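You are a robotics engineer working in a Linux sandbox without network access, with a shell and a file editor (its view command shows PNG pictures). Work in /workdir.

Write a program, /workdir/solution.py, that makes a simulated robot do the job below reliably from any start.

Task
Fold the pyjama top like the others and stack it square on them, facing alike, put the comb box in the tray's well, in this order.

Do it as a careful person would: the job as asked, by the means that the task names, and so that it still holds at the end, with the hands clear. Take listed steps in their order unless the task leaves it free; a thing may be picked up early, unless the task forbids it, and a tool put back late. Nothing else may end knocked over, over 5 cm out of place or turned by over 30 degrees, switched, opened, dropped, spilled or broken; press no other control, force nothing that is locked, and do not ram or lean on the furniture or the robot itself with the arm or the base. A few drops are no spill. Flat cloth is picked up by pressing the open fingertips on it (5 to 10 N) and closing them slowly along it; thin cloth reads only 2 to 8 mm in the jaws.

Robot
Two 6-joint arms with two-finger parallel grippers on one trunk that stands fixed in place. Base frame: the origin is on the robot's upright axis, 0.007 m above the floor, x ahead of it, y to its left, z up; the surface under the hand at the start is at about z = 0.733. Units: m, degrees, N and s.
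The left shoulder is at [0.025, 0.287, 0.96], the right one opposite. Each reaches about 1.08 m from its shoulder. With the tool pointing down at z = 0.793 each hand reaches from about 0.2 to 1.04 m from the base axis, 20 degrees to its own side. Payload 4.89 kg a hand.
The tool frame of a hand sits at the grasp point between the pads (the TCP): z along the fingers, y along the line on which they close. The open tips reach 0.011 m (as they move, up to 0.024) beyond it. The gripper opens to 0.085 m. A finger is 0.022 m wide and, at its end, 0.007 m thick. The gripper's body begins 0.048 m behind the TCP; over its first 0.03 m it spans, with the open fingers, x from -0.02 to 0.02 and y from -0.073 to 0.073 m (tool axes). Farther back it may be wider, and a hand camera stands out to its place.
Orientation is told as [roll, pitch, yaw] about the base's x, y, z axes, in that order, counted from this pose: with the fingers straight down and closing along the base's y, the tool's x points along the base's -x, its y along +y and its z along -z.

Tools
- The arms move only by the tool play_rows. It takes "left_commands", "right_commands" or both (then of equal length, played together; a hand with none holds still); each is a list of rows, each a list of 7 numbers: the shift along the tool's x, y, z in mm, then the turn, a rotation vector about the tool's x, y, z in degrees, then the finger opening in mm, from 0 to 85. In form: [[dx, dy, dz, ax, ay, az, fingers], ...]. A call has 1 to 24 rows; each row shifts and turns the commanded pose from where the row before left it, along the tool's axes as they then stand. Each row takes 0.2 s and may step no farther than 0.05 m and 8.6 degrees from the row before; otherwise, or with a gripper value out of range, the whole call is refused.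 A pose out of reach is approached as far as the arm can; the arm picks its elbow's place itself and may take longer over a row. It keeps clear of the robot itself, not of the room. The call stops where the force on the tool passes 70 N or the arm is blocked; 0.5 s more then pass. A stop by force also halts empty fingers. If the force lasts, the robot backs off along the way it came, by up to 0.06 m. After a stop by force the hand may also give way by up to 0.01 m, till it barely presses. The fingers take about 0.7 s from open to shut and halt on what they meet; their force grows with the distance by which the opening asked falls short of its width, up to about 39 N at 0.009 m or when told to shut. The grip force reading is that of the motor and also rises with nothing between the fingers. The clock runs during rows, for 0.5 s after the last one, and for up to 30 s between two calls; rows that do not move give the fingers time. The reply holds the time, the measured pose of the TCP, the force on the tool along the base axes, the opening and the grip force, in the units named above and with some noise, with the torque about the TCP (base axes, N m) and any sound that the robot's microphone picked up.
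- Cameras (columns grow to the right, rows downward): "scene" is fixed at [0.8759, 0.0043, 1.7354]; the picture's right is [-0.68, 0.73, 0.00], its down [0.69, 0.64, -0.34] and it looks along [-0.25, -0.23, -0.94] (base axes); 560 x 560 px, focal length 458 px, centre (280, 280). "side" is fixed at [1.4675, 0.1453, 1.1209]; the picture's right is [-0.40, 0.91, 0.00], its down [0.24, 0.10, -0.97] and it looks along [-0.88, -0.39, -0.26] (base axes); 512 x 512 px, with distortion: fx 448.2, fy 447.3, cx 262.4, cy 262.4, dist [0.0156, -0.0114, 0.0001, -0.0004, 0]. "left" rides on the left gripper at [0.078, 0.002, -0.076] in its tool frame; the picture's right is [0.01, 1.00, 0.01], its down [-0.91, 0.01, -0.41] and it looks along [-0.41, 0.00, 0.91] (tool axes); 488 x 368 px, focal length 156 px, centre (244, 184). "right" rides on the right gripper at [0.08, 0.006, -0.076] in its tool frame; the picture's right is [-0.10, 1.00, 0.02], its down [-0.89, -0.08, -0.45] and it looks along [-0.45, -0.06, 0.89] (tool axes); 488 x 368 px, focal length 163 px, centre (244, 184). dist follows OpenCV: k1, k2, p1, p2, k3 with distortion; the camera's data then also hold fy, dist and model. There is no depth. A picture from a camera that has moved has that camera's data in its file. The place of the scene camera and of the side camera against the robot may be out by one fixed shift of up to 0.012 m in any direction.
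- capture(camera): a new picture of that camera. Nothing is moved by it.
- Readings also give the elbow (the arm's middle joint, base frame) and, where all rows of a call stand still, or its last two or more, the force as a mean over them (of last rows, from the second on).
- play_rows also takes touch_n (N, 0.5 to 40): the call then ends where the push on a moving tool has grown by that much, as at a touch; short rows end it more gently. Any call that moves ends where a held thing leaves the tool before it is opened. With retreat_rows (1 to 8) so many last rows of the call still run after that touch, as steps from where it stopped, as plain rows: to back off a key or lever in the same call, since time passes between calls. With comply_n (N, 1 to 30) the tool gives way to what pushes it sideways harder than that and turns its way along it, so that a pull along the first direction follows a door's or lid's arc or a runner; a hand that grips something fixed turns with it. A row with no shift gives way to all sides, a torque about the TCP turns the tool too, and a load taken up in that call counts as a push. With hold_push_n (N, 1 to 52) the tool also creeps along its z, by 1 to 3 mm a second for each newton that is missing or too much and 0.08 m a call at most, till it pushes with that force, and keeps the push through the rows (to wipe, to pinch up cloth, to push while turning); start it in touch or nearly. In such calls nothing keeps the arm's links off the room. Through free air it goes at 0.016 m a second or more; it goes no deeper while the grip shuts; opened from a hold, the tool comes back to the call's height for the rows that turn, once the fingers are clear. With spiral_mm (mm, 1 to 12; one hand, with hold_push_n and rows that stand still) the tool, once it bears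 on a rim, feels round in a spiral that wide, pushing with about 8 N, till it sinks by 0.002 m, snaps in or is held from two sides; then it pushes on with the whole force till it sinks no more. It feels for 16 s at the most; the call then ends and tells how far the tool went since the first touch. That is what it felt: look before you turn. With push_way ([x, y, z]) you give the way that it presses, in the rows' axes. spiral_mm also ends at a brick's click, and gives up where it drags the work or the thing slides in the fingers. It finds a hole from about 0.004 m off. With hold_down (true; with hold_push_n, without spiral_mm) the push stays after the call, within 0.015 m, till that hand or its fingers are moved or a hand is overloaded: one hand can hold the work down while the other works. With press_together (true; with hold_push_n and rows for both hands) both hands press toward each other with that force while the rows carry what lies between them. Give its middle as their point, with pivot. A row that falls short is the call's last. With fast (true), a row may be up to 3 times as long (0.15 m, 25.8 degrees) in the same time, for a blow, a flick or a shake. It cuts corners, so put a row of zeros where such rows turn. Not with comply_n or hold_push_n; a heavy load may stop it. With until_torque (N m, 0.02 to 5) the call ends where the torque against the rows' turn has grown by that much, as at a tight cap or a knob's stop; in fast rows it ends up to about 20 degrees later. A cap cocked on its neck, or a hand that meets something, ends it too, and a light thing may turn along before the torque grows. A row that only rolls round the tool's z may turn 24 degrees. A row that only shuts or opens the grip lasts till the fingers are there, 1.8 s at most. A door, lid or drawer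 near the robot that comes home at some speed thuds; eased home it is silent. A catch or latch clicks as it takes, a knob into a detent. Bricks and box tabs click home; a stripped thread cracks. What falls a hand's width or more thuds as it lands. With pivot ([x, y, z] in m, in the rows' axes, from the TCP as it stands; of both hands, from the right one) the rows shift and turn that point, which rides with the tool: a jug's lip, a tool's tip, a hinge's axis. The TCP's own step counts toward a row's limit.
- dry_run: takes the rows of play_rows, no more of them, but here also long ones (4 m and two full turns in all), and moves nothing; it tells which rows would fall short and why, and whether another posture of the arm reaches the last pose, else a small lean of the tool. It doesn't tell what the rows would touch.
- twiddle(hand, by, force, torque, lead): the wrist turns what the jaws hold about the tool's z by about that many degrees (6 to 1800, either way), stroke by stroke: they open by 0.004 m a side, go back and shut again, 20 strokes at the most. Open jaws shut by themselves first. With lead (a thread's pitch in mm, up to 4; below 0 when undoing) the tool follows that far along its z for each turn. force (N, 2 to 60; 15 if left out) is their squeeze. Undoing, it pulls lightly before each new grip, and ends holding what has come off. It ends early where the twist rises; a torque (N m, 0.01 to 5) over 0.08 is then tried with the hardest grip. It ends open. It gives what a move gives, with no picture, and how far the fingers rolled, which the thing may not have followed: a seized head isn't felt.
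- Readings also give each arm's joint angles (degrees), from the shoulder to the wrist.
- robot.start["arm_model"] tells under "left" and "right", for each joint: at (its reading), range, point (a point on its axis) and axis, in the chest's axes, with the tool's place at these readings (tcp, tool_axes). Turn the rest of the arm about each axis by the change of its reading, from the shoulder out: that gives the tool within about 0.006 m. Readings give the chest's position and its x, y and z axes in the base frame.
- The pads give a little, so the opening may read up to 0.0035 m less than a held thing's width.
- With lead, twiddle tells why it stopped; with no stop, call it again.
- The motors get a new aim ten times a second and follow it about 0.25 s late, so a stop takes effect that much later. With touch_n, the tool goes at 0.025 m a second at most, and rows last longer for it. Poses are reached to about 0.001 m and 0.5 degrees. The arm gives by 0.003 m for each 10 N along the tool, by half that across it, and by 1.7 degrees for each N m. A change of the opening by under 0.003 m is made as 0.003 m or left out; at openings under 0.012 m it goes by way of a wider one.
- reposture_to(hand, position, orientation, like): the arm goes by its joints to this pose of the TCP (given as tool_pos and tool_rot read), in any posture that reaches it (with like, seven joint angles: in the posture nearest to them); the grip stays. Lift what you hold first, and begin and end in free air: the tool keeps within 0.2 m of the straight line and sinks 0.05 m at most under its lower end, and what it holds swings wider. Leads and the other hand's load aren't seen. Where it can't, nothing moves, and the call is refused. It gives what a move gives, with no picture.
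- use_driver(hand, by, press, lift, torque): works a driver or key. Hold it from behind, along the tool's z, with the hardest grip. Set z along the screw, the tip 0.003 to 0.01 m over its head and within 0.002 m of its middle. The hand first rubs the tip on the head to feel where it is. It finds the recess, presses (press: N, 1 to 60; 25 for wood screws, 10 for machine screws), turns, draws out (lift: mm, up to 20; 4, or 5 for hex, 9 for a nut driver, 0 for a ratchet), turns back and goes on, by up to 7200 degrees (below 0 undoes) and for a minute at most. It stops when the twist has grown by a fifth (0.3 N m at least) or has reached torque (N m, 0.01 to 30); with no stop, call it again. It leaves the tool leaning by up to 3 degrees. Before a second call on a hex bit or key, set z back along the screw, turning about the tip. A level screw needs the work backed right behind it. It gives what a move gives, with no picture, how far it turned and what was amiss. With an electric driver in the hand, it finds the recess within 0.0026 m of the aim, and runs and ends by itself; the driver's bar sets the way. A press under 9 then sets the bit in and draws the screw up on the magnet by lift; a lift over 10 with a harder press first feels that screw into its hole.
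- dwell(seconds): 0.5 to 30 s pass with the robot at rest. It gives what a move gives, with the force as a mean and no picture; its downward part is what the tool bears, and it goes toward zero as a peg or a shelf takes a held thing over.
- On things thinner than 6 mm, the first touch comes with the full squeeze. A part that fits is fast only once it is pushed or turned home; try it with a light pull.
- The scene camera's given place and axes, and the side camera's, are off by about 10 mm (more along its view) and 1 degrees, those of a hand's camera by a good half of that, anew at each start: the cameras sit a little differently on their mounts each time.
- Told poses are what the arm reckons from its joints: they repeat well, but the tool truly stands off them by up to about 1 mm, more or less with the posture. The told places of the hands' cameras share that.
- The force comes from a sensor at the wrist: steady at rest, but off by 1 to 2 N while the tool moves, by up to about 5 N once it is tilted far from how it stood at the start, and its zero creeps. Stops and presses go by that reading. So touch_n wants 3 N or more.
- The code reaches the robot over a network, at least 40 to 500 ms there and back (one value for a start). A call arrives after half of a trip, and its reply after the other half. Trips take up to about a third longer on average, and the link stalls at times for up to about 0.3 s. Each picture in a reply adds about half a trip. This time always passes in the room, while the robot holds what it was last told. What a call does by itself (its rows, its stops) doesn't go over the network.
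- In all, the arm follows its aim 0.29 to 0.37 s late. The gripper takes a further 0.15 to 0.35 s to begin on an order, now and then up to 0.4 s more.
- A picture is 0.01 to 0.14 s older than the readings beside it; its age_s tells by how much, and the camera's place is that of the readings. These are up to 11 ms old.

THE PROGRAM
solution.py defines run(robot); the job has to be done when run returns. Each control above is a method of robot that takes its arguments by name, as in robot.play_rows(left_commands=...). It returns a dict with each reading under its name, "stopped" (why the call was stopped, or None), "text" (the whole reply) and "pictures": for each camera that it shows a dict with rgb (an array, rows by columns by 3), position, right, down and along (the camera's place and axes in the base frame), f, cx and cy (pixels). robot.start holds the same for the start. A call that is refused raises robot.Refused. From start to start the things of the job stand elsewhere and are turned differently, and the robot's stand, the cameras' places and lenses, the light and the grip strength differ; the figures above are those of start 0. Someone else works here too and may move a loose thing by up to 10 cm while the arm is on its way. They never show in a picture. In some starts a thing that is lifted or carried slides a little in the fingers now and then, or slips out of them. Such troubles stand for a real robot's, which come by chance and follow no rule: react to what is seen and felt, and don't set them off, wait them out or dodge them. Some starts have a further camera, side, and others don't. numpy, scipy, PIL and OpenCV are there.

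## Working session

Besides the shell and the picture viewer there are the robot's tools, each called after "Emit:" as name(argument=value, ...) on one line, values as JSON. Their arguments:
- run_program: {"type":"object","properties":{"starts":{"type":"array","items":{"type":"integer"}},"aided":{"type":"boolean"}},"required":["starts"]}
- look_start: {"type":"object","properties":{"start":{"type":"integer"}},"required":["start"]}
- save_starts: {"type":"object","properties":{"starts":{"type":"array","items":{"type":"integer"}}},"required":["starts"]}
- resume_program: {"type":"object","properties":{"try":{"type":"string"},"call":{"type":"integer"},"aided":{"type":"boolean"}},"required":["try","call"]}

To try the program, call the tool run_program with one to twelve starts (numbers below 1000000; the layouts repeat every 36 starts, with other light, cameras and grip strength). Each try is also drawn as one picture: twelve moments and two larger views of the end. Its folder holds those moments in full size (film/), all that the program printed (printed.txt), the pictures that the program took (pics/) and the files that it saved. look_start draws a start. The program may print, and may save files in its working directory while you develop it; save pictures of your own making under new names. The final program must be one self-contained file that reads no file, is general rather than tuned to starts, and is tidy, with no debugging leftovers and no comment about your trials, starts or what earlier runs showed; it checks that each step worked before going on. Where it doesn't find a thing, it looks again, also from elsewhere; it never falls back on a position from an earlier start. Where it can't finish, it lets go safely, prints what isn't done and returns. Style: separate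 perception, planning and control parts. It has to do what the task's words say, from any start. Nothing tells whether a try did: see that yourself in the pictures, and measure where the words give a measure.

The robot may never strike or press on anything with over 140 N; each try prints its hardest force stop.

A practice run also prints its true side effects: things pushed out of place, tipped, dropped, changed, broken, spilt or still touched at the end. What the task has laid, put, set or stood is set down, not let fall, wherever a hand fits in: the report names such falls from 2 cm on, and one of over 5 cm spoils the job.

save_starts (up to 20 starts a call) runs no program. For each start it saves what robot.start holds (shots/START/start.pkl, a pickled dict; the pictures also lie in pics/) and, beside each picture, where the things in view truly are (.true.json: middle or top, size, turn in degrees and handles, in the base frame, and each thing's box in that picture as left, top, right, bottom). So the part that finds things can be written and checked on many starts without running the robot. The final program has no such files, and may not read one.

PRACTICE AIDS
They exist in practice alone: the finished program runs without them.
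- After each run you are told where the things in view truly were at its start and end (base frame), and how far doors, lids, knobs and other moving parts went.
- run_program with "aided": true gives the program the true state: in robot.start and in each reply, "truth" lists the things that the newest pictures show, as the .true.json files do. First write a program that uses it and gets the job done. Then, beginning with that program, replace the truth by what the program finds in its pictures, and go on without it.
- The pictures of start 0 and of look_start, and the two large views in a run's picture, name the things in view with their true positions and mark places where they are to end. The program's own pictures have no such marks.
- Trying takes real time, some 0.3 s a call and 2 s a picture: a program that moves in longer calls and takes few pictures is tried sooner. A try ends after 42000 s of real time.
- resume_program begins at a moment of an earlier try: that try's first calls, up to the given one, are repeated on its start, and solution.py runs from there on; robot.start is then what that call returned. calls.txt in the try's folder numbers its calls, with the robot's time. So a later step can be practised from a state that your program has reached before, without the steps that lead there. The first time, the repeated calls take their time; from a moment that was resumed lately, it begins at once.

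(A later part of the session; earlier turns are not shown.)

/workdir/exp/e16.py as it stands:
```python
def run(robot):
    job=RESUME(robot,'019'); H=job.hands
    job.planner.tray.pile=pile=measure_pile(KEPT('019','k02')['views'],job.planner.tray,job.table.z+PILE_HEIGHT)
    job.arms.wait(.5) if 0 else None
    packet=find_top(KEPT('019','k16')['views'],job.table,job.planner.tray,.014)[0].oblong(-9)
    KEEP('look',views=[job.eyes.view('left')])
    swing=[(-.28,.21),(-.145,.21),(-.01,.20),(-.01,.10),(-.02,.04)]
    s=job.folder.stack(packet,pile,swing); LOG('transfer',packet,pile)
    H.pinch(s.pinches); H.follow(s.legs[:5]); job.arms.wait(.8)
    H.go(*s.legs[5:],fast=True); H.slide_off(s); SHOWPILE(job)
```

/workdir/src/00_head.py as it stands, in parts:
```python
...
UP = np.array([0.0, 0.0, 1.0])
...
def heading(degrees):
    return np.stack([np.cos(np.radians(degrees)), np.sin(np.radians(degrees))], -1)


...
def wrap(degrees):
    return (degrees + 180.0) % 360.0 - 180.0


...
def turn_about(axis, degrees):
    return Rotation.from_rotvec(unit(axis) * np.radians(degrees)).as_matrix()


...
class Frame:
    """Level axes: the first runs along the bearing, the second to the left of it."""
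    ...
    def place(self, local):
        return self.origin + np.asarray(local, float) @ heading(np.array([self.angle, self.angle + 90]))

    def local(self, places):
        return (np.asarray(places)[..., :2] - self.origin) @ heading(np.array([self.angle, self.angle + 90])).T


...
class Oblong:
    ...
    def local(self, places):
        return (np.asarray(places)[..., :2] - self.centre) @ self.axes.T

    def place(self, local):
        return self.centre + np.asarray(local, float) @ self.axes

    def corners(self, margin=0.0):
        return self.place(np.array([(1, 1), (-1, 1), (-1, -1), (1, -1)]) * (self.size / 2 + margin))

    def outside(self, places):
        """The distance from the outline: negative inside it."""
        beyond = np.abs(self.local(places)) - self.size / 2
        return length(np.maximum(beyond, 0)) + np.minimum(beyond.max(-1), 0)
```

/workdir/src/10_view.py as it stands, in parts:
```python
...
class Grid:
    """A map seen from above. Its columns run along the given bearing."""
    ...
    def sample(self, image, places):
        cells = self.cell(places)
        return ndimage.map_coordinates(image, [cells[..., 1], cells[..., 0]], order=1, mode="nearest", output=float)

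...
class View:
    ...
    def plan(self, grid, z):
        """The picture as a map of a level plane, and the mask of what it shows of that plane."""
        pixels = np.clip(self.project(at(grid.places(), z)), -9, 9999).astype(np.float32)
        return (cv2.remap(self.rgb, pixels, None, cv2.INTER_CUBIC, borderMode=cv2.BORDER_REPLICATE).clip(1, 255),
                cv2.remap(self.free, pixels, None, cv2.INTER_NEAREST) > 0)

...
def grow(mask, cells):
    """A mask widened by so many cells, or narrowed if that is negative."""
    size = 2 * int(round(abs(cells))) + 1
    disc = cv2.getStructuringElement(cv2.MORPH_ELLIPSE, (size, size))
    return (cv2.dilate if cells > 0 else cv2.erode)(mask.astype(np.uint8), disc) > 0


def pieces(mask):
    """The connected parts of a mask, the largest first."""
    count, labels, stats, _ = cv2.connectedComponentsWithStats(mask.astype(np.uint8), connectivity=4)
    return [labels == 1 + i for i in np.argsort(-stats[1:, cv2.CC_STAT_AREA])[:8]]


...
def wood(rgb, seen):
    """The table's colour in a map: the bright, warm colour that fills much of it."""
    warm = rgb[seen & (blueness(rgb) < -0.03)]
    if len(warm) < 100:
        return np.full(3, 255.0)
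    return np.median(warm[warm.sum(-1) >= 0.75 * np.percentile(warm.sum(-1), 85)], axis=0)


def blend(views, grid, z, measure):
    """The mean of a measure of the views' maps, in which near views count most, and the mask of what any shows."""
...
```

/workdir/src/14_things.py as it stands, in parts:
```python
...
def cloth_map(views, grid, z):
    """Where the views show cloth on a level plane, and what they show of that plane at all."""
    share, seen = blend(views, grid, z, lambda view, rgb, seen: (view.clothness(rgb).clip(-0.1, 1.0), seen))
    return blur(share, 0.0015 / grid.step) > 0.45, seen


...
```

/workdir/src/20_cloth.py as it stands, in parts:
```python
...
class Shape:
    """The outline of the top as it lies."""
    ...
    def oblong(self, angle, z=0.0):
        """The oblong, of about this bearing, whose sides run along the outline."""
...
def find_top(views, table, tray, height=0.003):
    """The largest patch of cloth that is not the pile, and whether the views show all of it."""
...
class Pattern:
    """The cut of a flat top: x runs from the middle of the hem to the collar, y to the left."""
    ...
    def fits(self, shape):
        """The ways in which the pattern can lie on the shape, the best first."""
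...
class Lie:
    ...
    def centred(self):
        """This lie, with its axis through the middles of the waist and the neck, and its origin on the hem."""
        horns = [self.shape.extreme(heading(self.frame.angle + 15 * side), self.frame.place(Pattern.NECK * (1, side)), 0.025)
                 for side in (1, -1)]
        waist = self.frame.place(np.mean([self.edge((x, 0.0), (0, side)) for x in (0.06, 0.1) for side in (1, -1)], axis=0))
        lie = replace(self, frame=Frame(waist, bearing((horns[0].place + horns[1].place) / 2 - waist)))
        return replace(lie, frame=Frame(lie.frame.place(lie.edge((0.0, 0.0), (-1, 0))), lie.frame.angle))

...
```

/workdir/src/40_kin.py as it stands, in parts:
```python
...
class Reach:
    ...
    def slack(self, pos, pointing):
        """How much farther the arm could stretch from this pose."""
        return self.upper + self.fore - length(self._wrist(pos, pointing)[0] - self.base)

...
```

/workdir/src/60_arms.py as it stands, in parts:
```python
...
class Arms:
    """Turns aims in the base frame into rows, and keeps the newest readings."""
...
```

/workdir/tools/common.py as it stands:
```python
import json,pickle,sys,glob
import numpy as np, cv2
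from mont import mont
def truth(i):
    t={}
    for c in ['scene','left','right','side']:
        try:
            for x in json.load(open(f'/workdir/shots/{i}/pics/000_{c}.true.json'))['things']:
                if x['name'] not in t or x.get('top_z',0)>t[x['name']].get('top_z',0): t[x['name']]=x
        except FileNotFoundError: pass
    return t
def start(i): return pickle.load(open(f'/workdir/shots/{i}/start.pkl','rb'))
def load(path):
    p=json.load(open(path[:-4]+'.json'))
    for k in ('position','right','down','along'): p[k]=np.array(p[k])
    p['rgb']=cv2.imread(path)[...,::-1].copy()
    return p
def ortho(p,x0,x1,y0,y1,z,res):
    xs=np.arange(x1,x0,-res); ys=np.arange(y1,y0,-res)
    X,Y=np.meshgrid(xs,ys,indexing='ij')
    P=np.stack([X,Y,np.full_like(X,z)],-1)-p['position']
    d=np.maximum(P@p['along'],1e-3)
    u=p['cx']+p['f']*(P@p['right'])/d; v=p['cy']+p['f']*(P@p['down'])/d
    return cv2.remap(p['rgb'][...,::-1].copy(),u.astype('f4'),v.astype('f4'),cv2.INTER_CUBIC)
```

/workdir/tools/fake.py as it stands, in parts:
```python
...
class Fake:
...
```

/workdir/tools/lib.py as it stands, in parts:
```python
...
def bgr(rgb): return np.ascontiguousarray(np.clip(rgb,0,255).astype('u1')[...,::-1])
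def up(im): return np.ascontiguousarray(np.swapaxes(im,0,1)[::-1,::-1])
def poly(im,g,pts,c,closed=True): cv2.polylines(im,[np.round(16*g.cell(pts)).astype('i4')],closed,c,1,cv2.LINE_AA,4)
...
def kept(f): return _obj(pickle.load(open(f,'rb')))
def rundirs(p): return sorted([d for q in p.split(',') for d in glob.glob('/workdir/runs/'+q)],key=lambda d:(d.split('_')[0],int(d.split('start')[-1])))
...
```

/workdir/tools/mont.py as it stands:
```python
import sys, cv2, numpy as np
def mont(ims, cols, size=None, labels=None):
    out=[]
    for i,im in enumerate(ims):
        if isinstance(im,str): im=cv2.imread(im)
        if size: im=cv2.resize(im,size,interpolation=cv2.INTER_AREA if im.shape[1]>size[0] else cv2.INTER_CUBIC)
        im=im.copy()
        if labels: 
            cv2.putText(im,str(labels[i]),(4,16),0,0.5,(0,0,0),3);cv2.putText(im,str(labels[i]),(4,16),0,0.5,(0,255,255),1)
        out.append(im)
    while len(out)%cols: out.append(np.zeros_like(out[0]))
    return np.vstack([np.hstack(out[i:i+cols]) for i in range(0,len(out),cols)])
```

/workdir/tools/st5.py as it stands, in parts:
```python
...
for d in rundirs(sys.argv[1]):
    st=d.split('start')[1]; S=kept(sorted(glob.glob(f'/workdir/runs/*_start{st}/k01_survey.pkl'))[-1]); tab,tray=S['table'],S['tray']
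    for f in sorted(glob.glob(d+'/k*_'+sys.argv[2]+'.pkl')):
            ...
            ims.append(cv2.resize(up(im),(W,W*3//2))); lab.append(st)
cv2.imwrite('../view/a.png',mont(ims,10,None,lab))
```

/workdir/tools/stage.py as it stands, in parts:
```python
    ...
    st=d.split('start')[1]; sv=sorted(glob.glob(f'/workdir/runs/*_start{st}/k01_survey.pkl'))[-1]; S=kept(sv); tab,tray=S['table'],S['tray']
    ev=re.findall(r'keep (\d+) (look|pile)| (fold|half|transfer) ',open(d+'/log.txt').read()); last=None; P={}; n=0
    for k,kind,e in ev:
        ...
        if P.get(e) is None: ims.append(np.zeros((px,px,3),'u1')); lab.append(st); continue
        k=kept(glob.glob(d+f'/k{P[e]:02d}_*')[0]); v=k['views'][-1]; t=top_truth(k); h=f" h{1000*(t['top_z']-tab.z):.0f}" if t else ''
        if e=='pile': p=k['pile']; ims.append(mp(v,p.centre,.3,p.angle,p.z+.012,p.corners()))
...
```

```bash
cd /workdir/runs && for n in 11 2 22 5; do echo == $n; grep -E "goal|now|follow" 023_start$n/log.txt | sed 's/size=array([^)]*)//g; s/np.float64//g; s/array//g; s/Oblong//g' | cut -c1-200; done; grep -A9 goal 023_start5/log.txt | grep '#' | sed 's/l:.* r:/r:/' ; tail -50 023_start11/log.txt | grep -vE '#|keep|follow|now'| cut -c1-250 | tail -24
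```

```text
== 11
   26     {'follow': 0.05199629068374634, 'shift': ([ 0., -0.]), 'turn': 0.0}
   26 goal (centre=([ 0.831, -0.415]), angle=-18.0, , z=0.7634003224571767) (centre=([ 0.701, -0.395]), angle=-3.0, , z=0.7634003224571767)
   57     {'follow': 0.05662679299712181, 'shift': ([ 0.001, -0.   ]), 'turn': -0.25}
   57 now (centre=([ 0.701, -0.395]), angle=-3.0, , z=0.7634003224571767)
   85     {'follow': 0.05318040773272514, 'shift': ([ 0., -0.]), 'turn': 0.25}
   85 now (centre=([ 0.831, -0.415]), angle=-18.0, , z=0.7634003224571767)
== 2
   28     {'follow': 0.0581333227455616, 'shift': ([-0.001,  0.   ]), 'turn': 0.0}
   28 goal (centre=([ 0.927, -0.194]), angle=-42.25, , z=0.7485234272619458) (centre=([ 0.857, -0.234]), angle=-22.25, , z=0.7485234272619458)
   64     {'follow': 0.05808039382100105, 'shift': ([-0.001, -0.   ]), 'turn': 0.25}
   64 now (centre=([ 0.857, -0.234]), angle=-22.25, , z=0.7485234272619458)
   93     {'follow': 0.058657821267843246, 'shift': ([-0.001, -0.001]), 'turn': -0.25}
   93 now (centre=([ 0.927, -0.194]), angle=-42.25, , z=0.7485234272619458)
== 22
   30     {'follow': 0.0519784577190876, 'shift': ([ 0.001, -0.001]), 'turn': -0.25}
   30 goal (centre=([ 0.903, -0.277]), angle=-8.0, , z=0.7685109243912682) (centre=([ 0.823, -0.237]), angle=-8.0, , z=0.7685109243912682)
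   57     {'follow': 0.0535624697804451, 'shift': ([0.001, 0.   ]), 'turn': 0.25}
   57 now (centre=([ 0.823, -0.237]), angle=-8.0, , z=0.7685109243912682)
   83     {'follow': 0.05239224433898926, 'shift': ([0.001, 0.   ]), 'turn': 0.25}
   83 now (centre=([ 0.903, -0.277]), angle=-8.0, , z=0.7685109243912682)
== 5
   31     {'follow': 0.05701626092195511, 'shift': ([0., 0.]), 'turn': 0.0}
   31 goal (centre=([ 0.776, -0.397]), angle=-12.5, , z=0.7616226725453994) (centre=([ 0.726, -0.387]), angle=2.5, , z=0.7616226725453994)
   57     {'follow': 0.058396805077791214, 'shift': ([ 0.001, -0.002]), 'turn': -1.0}
   57 now (centre=([ 0.726, -0.387]), angle=2.5, , z=0.7616226725453994)
   85     {'follow': 0.05778244510293007, 'shift': ([0.002, 0.006]), 'turn': 1.5}
   89     {'follow': 0.05598077550530434, 'shift': ([0., 0.]), 'turn': 0.0}
   89 now (centre=([ 0.778, -0.391]), angle=-11.0, , z=0.7616226725453994)
   33       #17 t=28.2 stop=None  r:[0.6169, -0.3323, 0.8646][0.0, 0.0, -102.5] F[-0.6, -0.1, 0.1] w0.0323 g0.1
   34       #18 t=29.6 stop=None  r:[0.6182, -0.3314, 0.7906][-0.3, -0.1, -102.3] F[-0.4, 0.5, 0.3] w0.0323 g0.0
   36       #19 t=31.2 stop=None  r:[0.6179, -0.3313, 0.7734][-0.3, -0.1, -102.4] F[-0.2, 0.1, 0.1] w0.0323 g0.1
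   40       #20 t=34.5 stop=None  r:[0.6178, -0.3313, 0.7736][0.1, -0.3, -102.4] F[-0.5, 0.5, -0.1] w0.0048 g24.0
   49       #21 t=36.9 stop=None  r:[0.5569, -0.3641, 0.7738][0.1, 0.3, -88.2] F[1.1, 0.9, -0.6] w0.0048 g24.2
   54       #22 t=40.9 stop=None  r:[0.5567, -0.3643, 0.8749][0.1, 0.2, -87.8] F[-0.7, 0.3, -1.1] w0.0239 g0.0
   55       #23 t=42.9 stop=None  r:[0.7917, -0.396, 1.0586][0.2, 10.2, -8.4] F[-0.1, 1.4, -0.4] w0.0853 g0.1
   15     {'n': 99, 'good': 82, 'med': 0.42856711641021167}
   17     {'clarity': [0.0554, 0.0116]}
   18     {'collar': array([0.055, 0.001])}
   26 goal Oblong(centre=array([ 0.831, -0.415]), angle=-18.0, size=array([0.325, 0.245]), z=0.7634003224571767) Oblong(centre=array([ 0.701, -0.395]), angle=-3.0, size=array([0.325, 0.245]), z=0.7634003224571767)
   88 0.15 0 1 [ 0.  0. -1.] right hand would fall short: row 22 (row 22: the arm would meet the robot's body; short by 0.011 m and 0.0 degrees; no clear posture reaches the last pose from here; it does with the tool turned by [0.0, 30.0, 0.0] degree
   88 0.15 0 -1 [ 0.  0. -1.] right hand would fall short: row 22 (row 22: the arm would meet the robot's body; short by 0.011 m and 0.0 degrees; no clear posture reaches the last pose from here; it does with the tool turned by [0.0, 30.0, 0.0] degre
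   88 0.15 18 1 [ 0.     0.309 -0.951] right hand would fall short: row 22 (row 22: the arm would meet the robot's body; short by 0.011 m and 0.0 degrees; no clear posture reaches the last pose from here)
   89 0.15 18 -1 [ 0.     0.309 -0.951] right hand would fall short: row 22 (row 22: the arm would meet the robot's body; short by 0.011 m and 0.0 degrees; no clear posture reaches the last pose from here)
   89 0.15 36 1 [ 0.     0.588 -0.809] right hand would fall short: row 22 (row 22: the arm would meet the robot's body; short by 0.011 m and 0.0 degrees; no clear posture reaches the last pose from here)
   89 0.15 36 -1 [ 0.     0.588 -0.809] right hand would fall short: row 22 (row 22: the arm would meet the robot's body; short by 0.011 m and 0.0 degrees; no clear posture reaches the last pose from here)
   89 0.3 0 1 [ 0.  0. -1.] right hand would fall short: row 18, 19, 20, 21, 22 (row 18: the arm would meet the other arm; short by 0.004 m and 0.0 degrees; no clear posture reaches the last pose from here)
   90 0.3 0 -1 [ 0.  0. -1.] right hand would fall short: row 18, 19, 20, 21, 22 (row 18: the arm would meet the other arm; short by 0.004 m and 0.0 degrees; no clear posture reaches the last pose from here)
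   90 0.3 18 1 [ 0.     0.309 -0.951] right hand would fall short: row 20, 21, 22 (row 20: the arm would meet the other arm; short by 0.013 m and 0.0 degrees; no clear posture reaches the last pose from here)
   90 0.3 18 -1 [ 0.     0.309 -0.951] right hand would fall short: row 20, 21, 22 (row 20: the arm would meet the other arm; short by 0.011 m and 0.0 degrees; no clear posture reaches the last pose from here)
   91 0.3 36 1 [ 0.     0.588 -0.809] right hand would fall short: row 20, 21, 22 (row 20: the arm would meet the other arm; short by 0.009 m and 0.0 degrees; no clear posture reaches the last pose from here)
   91 0.3 36 -1 [ 0.     0.588 -0.809] right hand would fall short: row 22 (row 22: the arm would meet the robot's body; short by 0.011 m and 0.0 degrees; no clear posture reaches the last pose from here)
   91 0.42 0 1 [ 0.  0. -1.] right hand would fall short: row 5, 6, 7, 8, 9, 16, 17, 18, 19, 20, 21, 22 (row 5: joint 3 at its end (1 is at the shoulder); short by 0.059 m and 6.0 degrees; no clear posture reaches the last pose from here)
   91 0.42 0 -1 [ 0.  0. -1.] right hand would fall short: row 5, 6, 7, 8, 9, 16, 17, 18, 19, 20, 21, 22 (row 5: joint 3 at its end (1 is at the shoulder); short by 0.059 m and 5.0 degrees; no clear posture reaches the last pose from here)
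   92 0.42 18 1 [ 0.     0.309 -0.951] right hand would fall short: row 17, 18, 19, 20, 21, 22 (row 17: the arm would meet the other arm; short by 0.009 m and 0.0 degrees; no clear posture reaches the last pose from here)
   92 0.42 18 -1 [ 0.     0.309 -0.951] right hand would fall short: row 17, 18, 19, 20, 21, 22 (row 17: the arm would meet the other arm; short by 0.009 m and 0.0 degrees; no clear posture reaches the last pose from here)
   92 0.42 36 1 [ 0.     0.588 -0.809] right hand would fall short: row 19, 20, 21, 22 (row 19: the arm would meet the other arm; short by 0.018 m and 0.0 degrees; no clear posture reaches the last pose from here)
   92 0.42 36 -1 [ 0.     0.588 -0.809] right hand would fall short: row 19, 20, 21, 22 (row 19: the arm would meet the other arm; short by 0.018 m and 0.0 degrees; no clear posture reaches the last pose from here)
```

```bash
cd /workdir/runs; grep -h -B2 -A1 "TEXT" 019_start11/log.txt 019_start28/log.txt 018_*/log.txt | cut -c1-330 | head -40; grep -h "TROUBLE" 01[789]_*/log.txt | cut -c7-120 | sort | uniq -c
```

```text
  902       #65 t=130.6 stop=None  l:[0.9361, 0.1756, 0.8385][-0.1, -5.3, -56.8] F[0.5, -0.5, 0.0] w0.002 g22.1 r:[0.7214, 0.2227, 0.8375][-0.1, -5.1, 31.8] F[0.4, -0.3, 0.0] w0.0024 g21.5
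  918       #66 t=132.5 stop=None OUT OF REACH l:[0.9373, 0.1761, 0.8512][10.8, -15.6, -50.3] F[0.2, 0.4, 0.0] w0.002 g21.7 r:[0.7235, 0.1931, 0.854][-1.5, -24.0, 36.5] F[1.0, -0.5, 0.7] w0.0024 g21.1
  918       TEXT ['left hand out of reach, approached as far as the arm can: row 1 (row 1: the arm would meet the other arm; short by 0.003 m and 5.0 degrees)']
  918 TROUBLE a pose was out of reach
  927       #67 t=133.7 stop=None OUT OF REACH l:[0.9784, 0.1746, 0.8516][11.3, -11.8, -50.3] F[-0.2, 0.4, -0.4] w0.002 g21.5 r:[0.7515, 0.1948, 0.853][-1.1, -17.1, 36.2] F[0.7, -0.6, 0.2] w0.0024 g21.4
  927       TEXT ['right hand out of reach, approached as far as the arm can: row 2 (row 2: the arm would meet the other arm; short by 0.014 m and 3.0 degrees)']
  939       #68 t=135.8 stop=None  l:[0.9762, 0.1755, 0.9715][11.2, -11.9, -50.3] F[0.4, 0.0, -0.5] w0.0304 g0.2 r:[0.7507, 0.1951, 0.9728][-1.2, -17.2, 36.2] F[0.8, -0.2, 0.0] w0.03 g0.0
--
 1010       #77 t=154.8 stop=None  l:[0.9905, 0.1821, 0.8388][0.1, -20.1, -55.9] F[0.1, 0.8, 0.2] w0.0024 g22.2 r:[0.7615, 0.2459, 0.8377][-0.4, -15.1, 29.5] F[0.4, -0.2, 0.2] w0.002 g21.8
 1027       #78 t=156.7 stop=None OUT OF REACH l:[0.9894, 0.1829, 0.856][14.5, -27.5, -49.8] F[-0.2, 1.1, -0.4] w0.0024 g21.4 r:[0.7544, 0.1794, 0.8707][-4.9, -42.8, 40.1] F[1.3, -0.9, 0.7] w0.002 g22.2
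 1027       TEXT ['left hand out of reach, approached as far as the arm can: row 2 (row 2: the arm would meet the other arm; short by 0.013 m and 16.0 degrees)']
 1027 TROUBLE a pose was out of reach
 1042       #79 t=158.4 stop=None OUT OF REACH l:[0.9932, 0.1794, 0.8637][13.0, -15.0, -47.8] F[0.4, 0.5, -0.6] w0.0024 g22.2 r:[0.7636, 0.1847, 0.8644][-2.1, -17.7, 38.5] F[0.4, -0.7, -0.1] w0.002 g21.7
 1042       TEXT ['right hand out of reach, approached as far as the arm can: row 4 (row 4: the arm would meet the other arm; short by 0.004 m and 7.0 degrees)']
 1055       #80 t=160.7 stop=None  l:[0.9885, 0.1796, 0.9836][13.0, -15.0, -47.9] F[0.2, 0.5, -0.2] w0.0304 g0.1 r:[0.7638, 0.185, 0.9838][-2.1, -17.7, 38.4] F[0.2, -0.4, 0.7] w0.03 g0.0
--
 1131       #91 t=181.6 stop=None  l:[1.0097, 0.2042, 0.8407][0.1, -25.0, -53.1] F[1.0, 1.0, -0.3] w0.002 g21.7 r:[0.7711, 0.2539, 0.8391][0.0, -25.2, 9.8] F[0.5, -1.0, 0.0] w0.0024 g22.2
 1156       #92 t=184.2 stop=None OUT OF REACH l:[1.0063, 0.2022, 0.8632][18.9, -33.0, -44.9] F[0.5, 1.3, 0.0] w0.002 g22.2 r:[0.7679, 0.1862, 0.8716][10.3, -42.0, 17.2] F[0.7, -0.8, 1.1] w0.0024 g21.4
 1156       TEXT ['left hand out of reach, approached as far as the arm can: row 2 (row 2: the arm would meet the other arm; short by 0.007 m and 8.0 degrees)']
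 1156 TROUBLE a pose was out of reach
 1176       #93 t=186.4 stop=None OUT OF REACH l:[0.9973, 0.1849, 0.8664][12.9, -21.0, -40.9] F[-0.1, 1.2, -0.1] w0.002 g22.0 r:[0.7631, 0.1781, 0.8691][5.1, -22.6, 19.9] F[1.1, -0.3, 0.6] w0.0024 g22.0
 1176       TEXT ['right hand out of reach, approached as far as the arm can: row 3 (row 3: the arm would meet the other arm; short by 0.002 m and 4.0 degrees)']
 1189       #94 t=188.7 stop=None  l:[0.9969, 0.1857, 0.9876][12.9, -21.0, -40.9] F[-0.3, 0.6, -0.1] w0.03 g0.1 r:[0.7628, 0.1782, 0.9897][4.8, -22.6, 20.0] F[0.9, -0.2, 1.2] w0.03 g0.0
--
 1562 keep 15 pinched open [0.46]
 1600       #124 t=244.7 stop=None OUT OF REACH l:[0.4649, 0.4317, 0.7712][34.6, 1.2, -97.3] F[0.3, 0.1, 0.5] w0.0015 g97.4 r:[0.4174, 0.3228, 0.7716][-37.7, -22.1, 100.2] F[1.3, -0.8, -1.6] w0.0027 g13.6
 1600       TEXT ["left hand out of reach, approached as far as the arm can: row 5 (row 5: the arm would meet the robot's body; short by 0.031 m and 2.0 degrees)"]
 1600 Traceback (most recent call last):
--

 1615       #125 t=246.5 stop=None OUT OF REACH l:[0.4645, 0.4313, 0.7784][34.6, 1.2, -97.3] F[0.0, 0.4, 0.6] w0.03 g0.2 r:[0.417, 0.3225, 0.8169][-37.7, -21.8, 100.2] F[0.3, -1.0, -1.6] w0.0295 g0.1
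 1615       TEXT ["left hand out of reach, approached as far as the arm can: row 5 (row 5: the arm would meet the robot's body; short by 0.037 m and 0.0 degrees)"]
      3 TROUBLE a pose was out of reach
      1 TROUBLE stopped in row 10 (right hand): the held thing left the tool; the commanded pose is now the measured one
      1 TROUBLE stopped in row 4 (left hand): the held thing left the tool; the commanded pose is now the measured one
      3 TROUBLE the cloth slipped out
      2 TROUBLE the left hand caught no cloth
```

```bash
cd /workdir/tools && python3 - <<'E'
from fake import *
A=Arms(Fake()); r=A.reach['left']
ax=Rotation.from_euler("xyz",[34.6,1.2,-97.3],degrees=True).as_matrix()*[-1,1,-1]
print(r.upper+r.fore-r.slack(np.array([.4649,.4317,.7712]),ax[:,2]), r.upper,r.fore)
for x in(.5,.45,.4,.35): print(x,[round(r.upper+r.fore-r.slack(np.array([x,.45,.77]),turn_about((1,0,0),-l)@-UP),3) for l in(0,18,36)])
for d in rundirs('019_*'):
    for f in glob.glob(d+'/k*_pile.pkl'):
        k=kept(f); p=k['pile']; o=d.split('start')[1]
        for t in k['truth']:
            if 'pyjama' in t['name'] and 'corners' in t:
                c=p.local(np.array(t['corners'])); o+=f" | {t['name'][:4]} {(1000*np.sort(c[:,0])).round()} {(1000*np.sort(c[:,1])).round()}"
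        print(o,p.size)
print(k['truth'])
E
```

```text
0.14923119169286114 0.4249988810342464 0.39199684791737033
0.5 [np.float64(0.324), np.float64(0.338), np.float64(0.365)]
0.45 [np.float64(0.272), np.float64(0.289), np.float64(0.319)]
0.4 [np.float64(0.22), np.float64(0.239), np.float64(0.274)]
0.35 [np.float64(0.167), np.float64(0.191), np.float64(0.23)]
0 | blue [-88. -77.  58.  93.] [-84. -80.  77.  91.] | fold [-96. -95.  79. 101.] [-86. -66.  57.  63.] | fold [-92. -90.  81.  82.] [-90. -66.  62.  76.] [0.182 0.167]
2 | blue [-90. -67.  90. 110.] [-89. -31.  35.  54.] | fold [-102.  -99.   69.   70.] [-81. -62.  68.  86.] | fold [-94. -93.  77.  79.] [-84. -63.  68.  81.] [0.184 0.172]
5 | blue [-95. -79.  46.  62.] [-81. -77.  38.  81.] | fold [-98. -97.  75. 100.] [-87. -67.  56.  63.] | fold [-93. -93.  79.  81.] [-90. -67.  62.  76.] [0.182 0.169]
6 | blue [-92. -85.  78. 101.] [-100.  -72.   70.   83.] | fold [-97. -96.  73.  74.] [-85. -65.  65.  82.] | fold [-90. -90.  80.  83.] [-89. -66.  64.  78.] [0.185 0.169]
9 | blue [-102.  -75.   30.   43.] [-93. -91.  74.  99.] | fold [-96. -95.  79.  80.] [-84. -65.  65.  82.] | fold [-91. -90.  82. 108.] [-89. -65.  52.  64.] [0.184 0.168]
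17 | blue [-98. -91.  31.  64.] [-90. -75.  64.  90.] | fold [-97. -95.  78. 101.] [-86. -67.  57.  64.] | fold [-89. -89.  82. 108.] [-90. -67.  51.  63.] [0.187 0.17 ]
21 | blue [-90. -87. 103. 108.] [-83. -74.  77.  86.] | fold [-97. -96.  74.  75.] [-86. -66.  64.  81.] | fold [-91. -90.  80.  82.] [-91. -67.  63.  76.] [0.183 0.169]
22 | blue [-97. -91.  48.  56.] [-91. -68.  86.  88.] | fold [-97. -96.  78.  79.] [-88. -65.  63.  79.] | fold [-91. -91.  81.  83.] [-91. -67.  62.  75.] [0.184 0.17 ]
26 | blue [-97. -80. 106. 110.] [-87. -77.  66.  67.] | fold [-97. -95.  73.  77.] [-87. -66.  65.  80.] | fold [-91. -90.  82. 108.] [-90. -66.  52.  63.] [0.186 0.169]
[{'name': 'blue pyjama top', 'centre': [0.907, -0.093, 0.79], 'corners': [[0.981, 0.013, 0.787], [0.796, -0.069, 0.793], [0.871, -0.194, 0.787], [1.048, -0.125, 0.772]], 'top_z': 0.813, 'own_corners': [[0.996, -0.033, 0.789], [1.023, -0.077, 0.79], [0.899, -0.045, 0.792], [0.871, -0.127, 0.781]], 'lies_open': 0.3, 'neck': [0.966, -0.029, 0.795]}, {'name': 'comb box', 'centre': [0.945, -0.412, 0.743], 'size': [0.118, 0.034, 0.017], 'yaw': -100.0, 'tilt': 0, 'foot_top_z': [0.735, 0.751]}, {'name': "tray's well", 'top': [0.762, -0.16, 0.74], 'size': [0.223, 0.068], 'yaw': -66.0}, {'name': 'folded pyjama top', 'centre': [0.913, -0.09, 0.767], 'corners': [[0.949, 0.014, 0.776], [0.797, -0.071, 0.764], [0.852, -0.19, 0.76], [1.014, -0.14, 0.759]], 'top_z': 0.779}, {'name': 'folded pyjama top', 'centre': [0.92, -0.089, 0.749], 'corners': [[0.989, 0.001, 0.755], [0.804, -0.07, 0.748], [0.856, -0.188, 0.746], [1.023, -0.139, 0.74]], 'top_z': 0.759}, {'name': 'bamboo tray', 'centre': [0.887, -0.103, 0.745], 'size': [0.238, 0.356, 0.021], 'yaw': -66.0, 'tilt': 0, 'foot_top_z': [0.735, 0.756]}]
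```

```bash
cd /workdir/tools && cat > q1.py <<'E'
from lib import *
import lib,re
lib.DBG=lambda *a,**k:None
PAT=Pattern(); ims=[];lab=[]; px=188
def neck(views,frame,z):
    grid=Grid(frame.origin,.3,.001,frame.angle); shade=blend(views,grid,z,lib._bands)[0]; arc=heading(np.linspace(115,245,27))
    P=np.array(list(product(np.arange(-.045,.026,.003),np.arange(-.039,.04,.003),(.04,.052),(.044,.052))))
    m=np.percentile(-grid.sample(shade,frame.place(P[:,None,:2]+arc*P[:,None,2:])),30,axis=1); i=m.argmax()
    return m[i],P[i],frame.place(P[i,:2]+arc*P[i,2:])
for d in rundirs(sys.argv[1]):
    st=d.split('start')[1]; sv=sorted(glob.glob(f'/workdir/runs/*_start{st}/k01_survey.pkl'))[-1]; S=kept(sv); tab,tray=S['table'],S['tray']
    ev=re.findall(r'keep (\d+) (look|pile)| (fold|half|transfer) ',open(d+'/log.txt').read()); last=None; P={}; n=0
    for k,kind,e in ev:
        if kind=='look': last=int(k)
        if kind=='pile': P['pile']=int(k)
        if e and e not in P: P[e]=last
    if 'transfer' not in P or 'fold' not in P: continue
    K=lambda e:kept(glob.glob(d+f'/k{P[e]:02d}_*')[0])
    fr=PAT.fits(find_top(K('fold')['views'],tab,tray)[0])[0].centred().frame
    for e in('transfer','pile'):
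        if e not in P: continue
        k=K(e); v=k['views'][-1]
        if e=='pile':
            p=k['pile']; z=p.z+.018; g=Grid(p.centre,.4,.002,p.angle); s=Shape(g,ndimage.binary_fill_holes(pieces(grow(grow(cloth_map([v],g,z)[0],-2),2))[0])); o=s.oblong(p.angle)
        else: z=tab.z+.014; s=find_top(k['views'],tab,tray,.014)[0]; o=s.oblong(fr.angle+180)
        m,q,arc=neck([v],Frame(o.place((o.size[0]/2,0)),o.angle),z+.012)
        g=Grid(o.centre,.26,.26/px,o.angle); im=bgr(v.plan(g,z)[0]*175/v.wood[1]); poly(im,g,o.corners(),(0,255,255)); poly(im,g,arc,(0,0,255),False)
        ims.append(cv2.resize(up(im),(px,px))); lab.append(d.split('runs/')[1].replace('start','')+e[0])
        print(lab[-1],o.size,'out %.3f gap %.3f fill %.2f neck %.3f'%(o.outside(s.outline).max(),-o.outside(s.outline).min(),s.area/o.size.prod(),m),q[:2]-(q[2],0),*([p.local(o.centre),round(wrap(o.angle-p.angle),1)] if e=='pile' else []))
cv2.imwrite('../view/a.png',mont(ims,10,None,lab))
E
python3 q1.py '019_*,018_start26'
```

```text
018_26t [0.189 0.176] out 0.005 gap 0.014 fill 0.97 neck 0.051 [-0.067  0.015]
018_26p [0.187 0.178] out 0.006 gap 0.017 fill 0.97 neck 0.057 [-0.076  0.015] [-0.011 -0.   ] -3.6
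019_0t [0.174 0.164] out 0.008 gap 0.009 fill 1.02 neck 0.027 [-0.052 -0.009]
019_0p [0.186 0.173] out 0.004 gap 0.012 fill 0.98 neck 0.059 [-0.07   0.003] [0.001 0.004] 5.3
019_2t [0.187 0.181] out 0.018 gap 0.021 fill 1.00 neck 0.039 [-0.079  0.021]
019_2p [0.191 0.174] out 0.008 gap 0.029 fill 0.92 neck 0.047 [-0.097  0.024] [0.001 0.002] -2.7
019_5t [0.176 0.163] out 0.008 gap 0.013 fill 0.99 neck 0.018 [-0.034 -0.003]
019_5p [0.177 0.161] out 0.007 gap 0.013 fill 0.99 neck 0.045 [-0.052 -0.027] [-0.007 -0.003] 1.8
019_6t [0.184 0.17 ] out 0.006 gap 0.015 fill 0.99 neck 0.041 [-0.055  0.   ]
019_6p [0.183 0.179] out 0.009 gap 0.019 fill 0.98 neck 0.068 [-0.064  0.003] [-0.005  0.004] -3.5
019_9t [0.182 0.188] out 0.014 gap 0.021 fill 0.98 neck 0.090 [-0.058  0.027]
019_9p [0.177 0.195] out 0.015 gap 0.026 fill 0.93 neck 0.022 [-0.091  0.036] [-0.011  0.008] -7.4
019_17t [0.187 0.171] out 0.014 gap 0.024 fill 0.98 neck 0.065 [-0.082  0.021]
019_17p [0.176 0.174] out 0.015 gap 0.021 fill 0.98 neck 0.049 [-0.076  0.027] [-0.015  0.007] 0.1
019_21t [0.186 0.165] out 0.010 gap 0.015 fill 1.00 neck 0.034 [-0.067  0.   ]
019_21p [0.195 0.174] out 0.011 gap 0.017 fill 0.99 neck 0.037 [-0.058  0.009] [0.001 0.004] 2.3
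019_22t [0.186 0.173] out 0.006 gap 0.012 fill 1.01 neck 0.038 [-0.061  0.003]
019_22p [0.174 0.197] out 0.005 gap 0.018 fill 0.94 neck 0.078 [-0.04  0.  ] [-0.011  0.005] -1.4
019_26t [0.184 0.179] out 0.010 gap 0.021 fill 0.98 neck 0.048 [-0.067  0.03 ]
019_26p [0.196 0.182] out 0.007 gap 0.028 fill 0.95 neck 0.044 [-0.091  0.027] [0.003 0.004] 0.1
```

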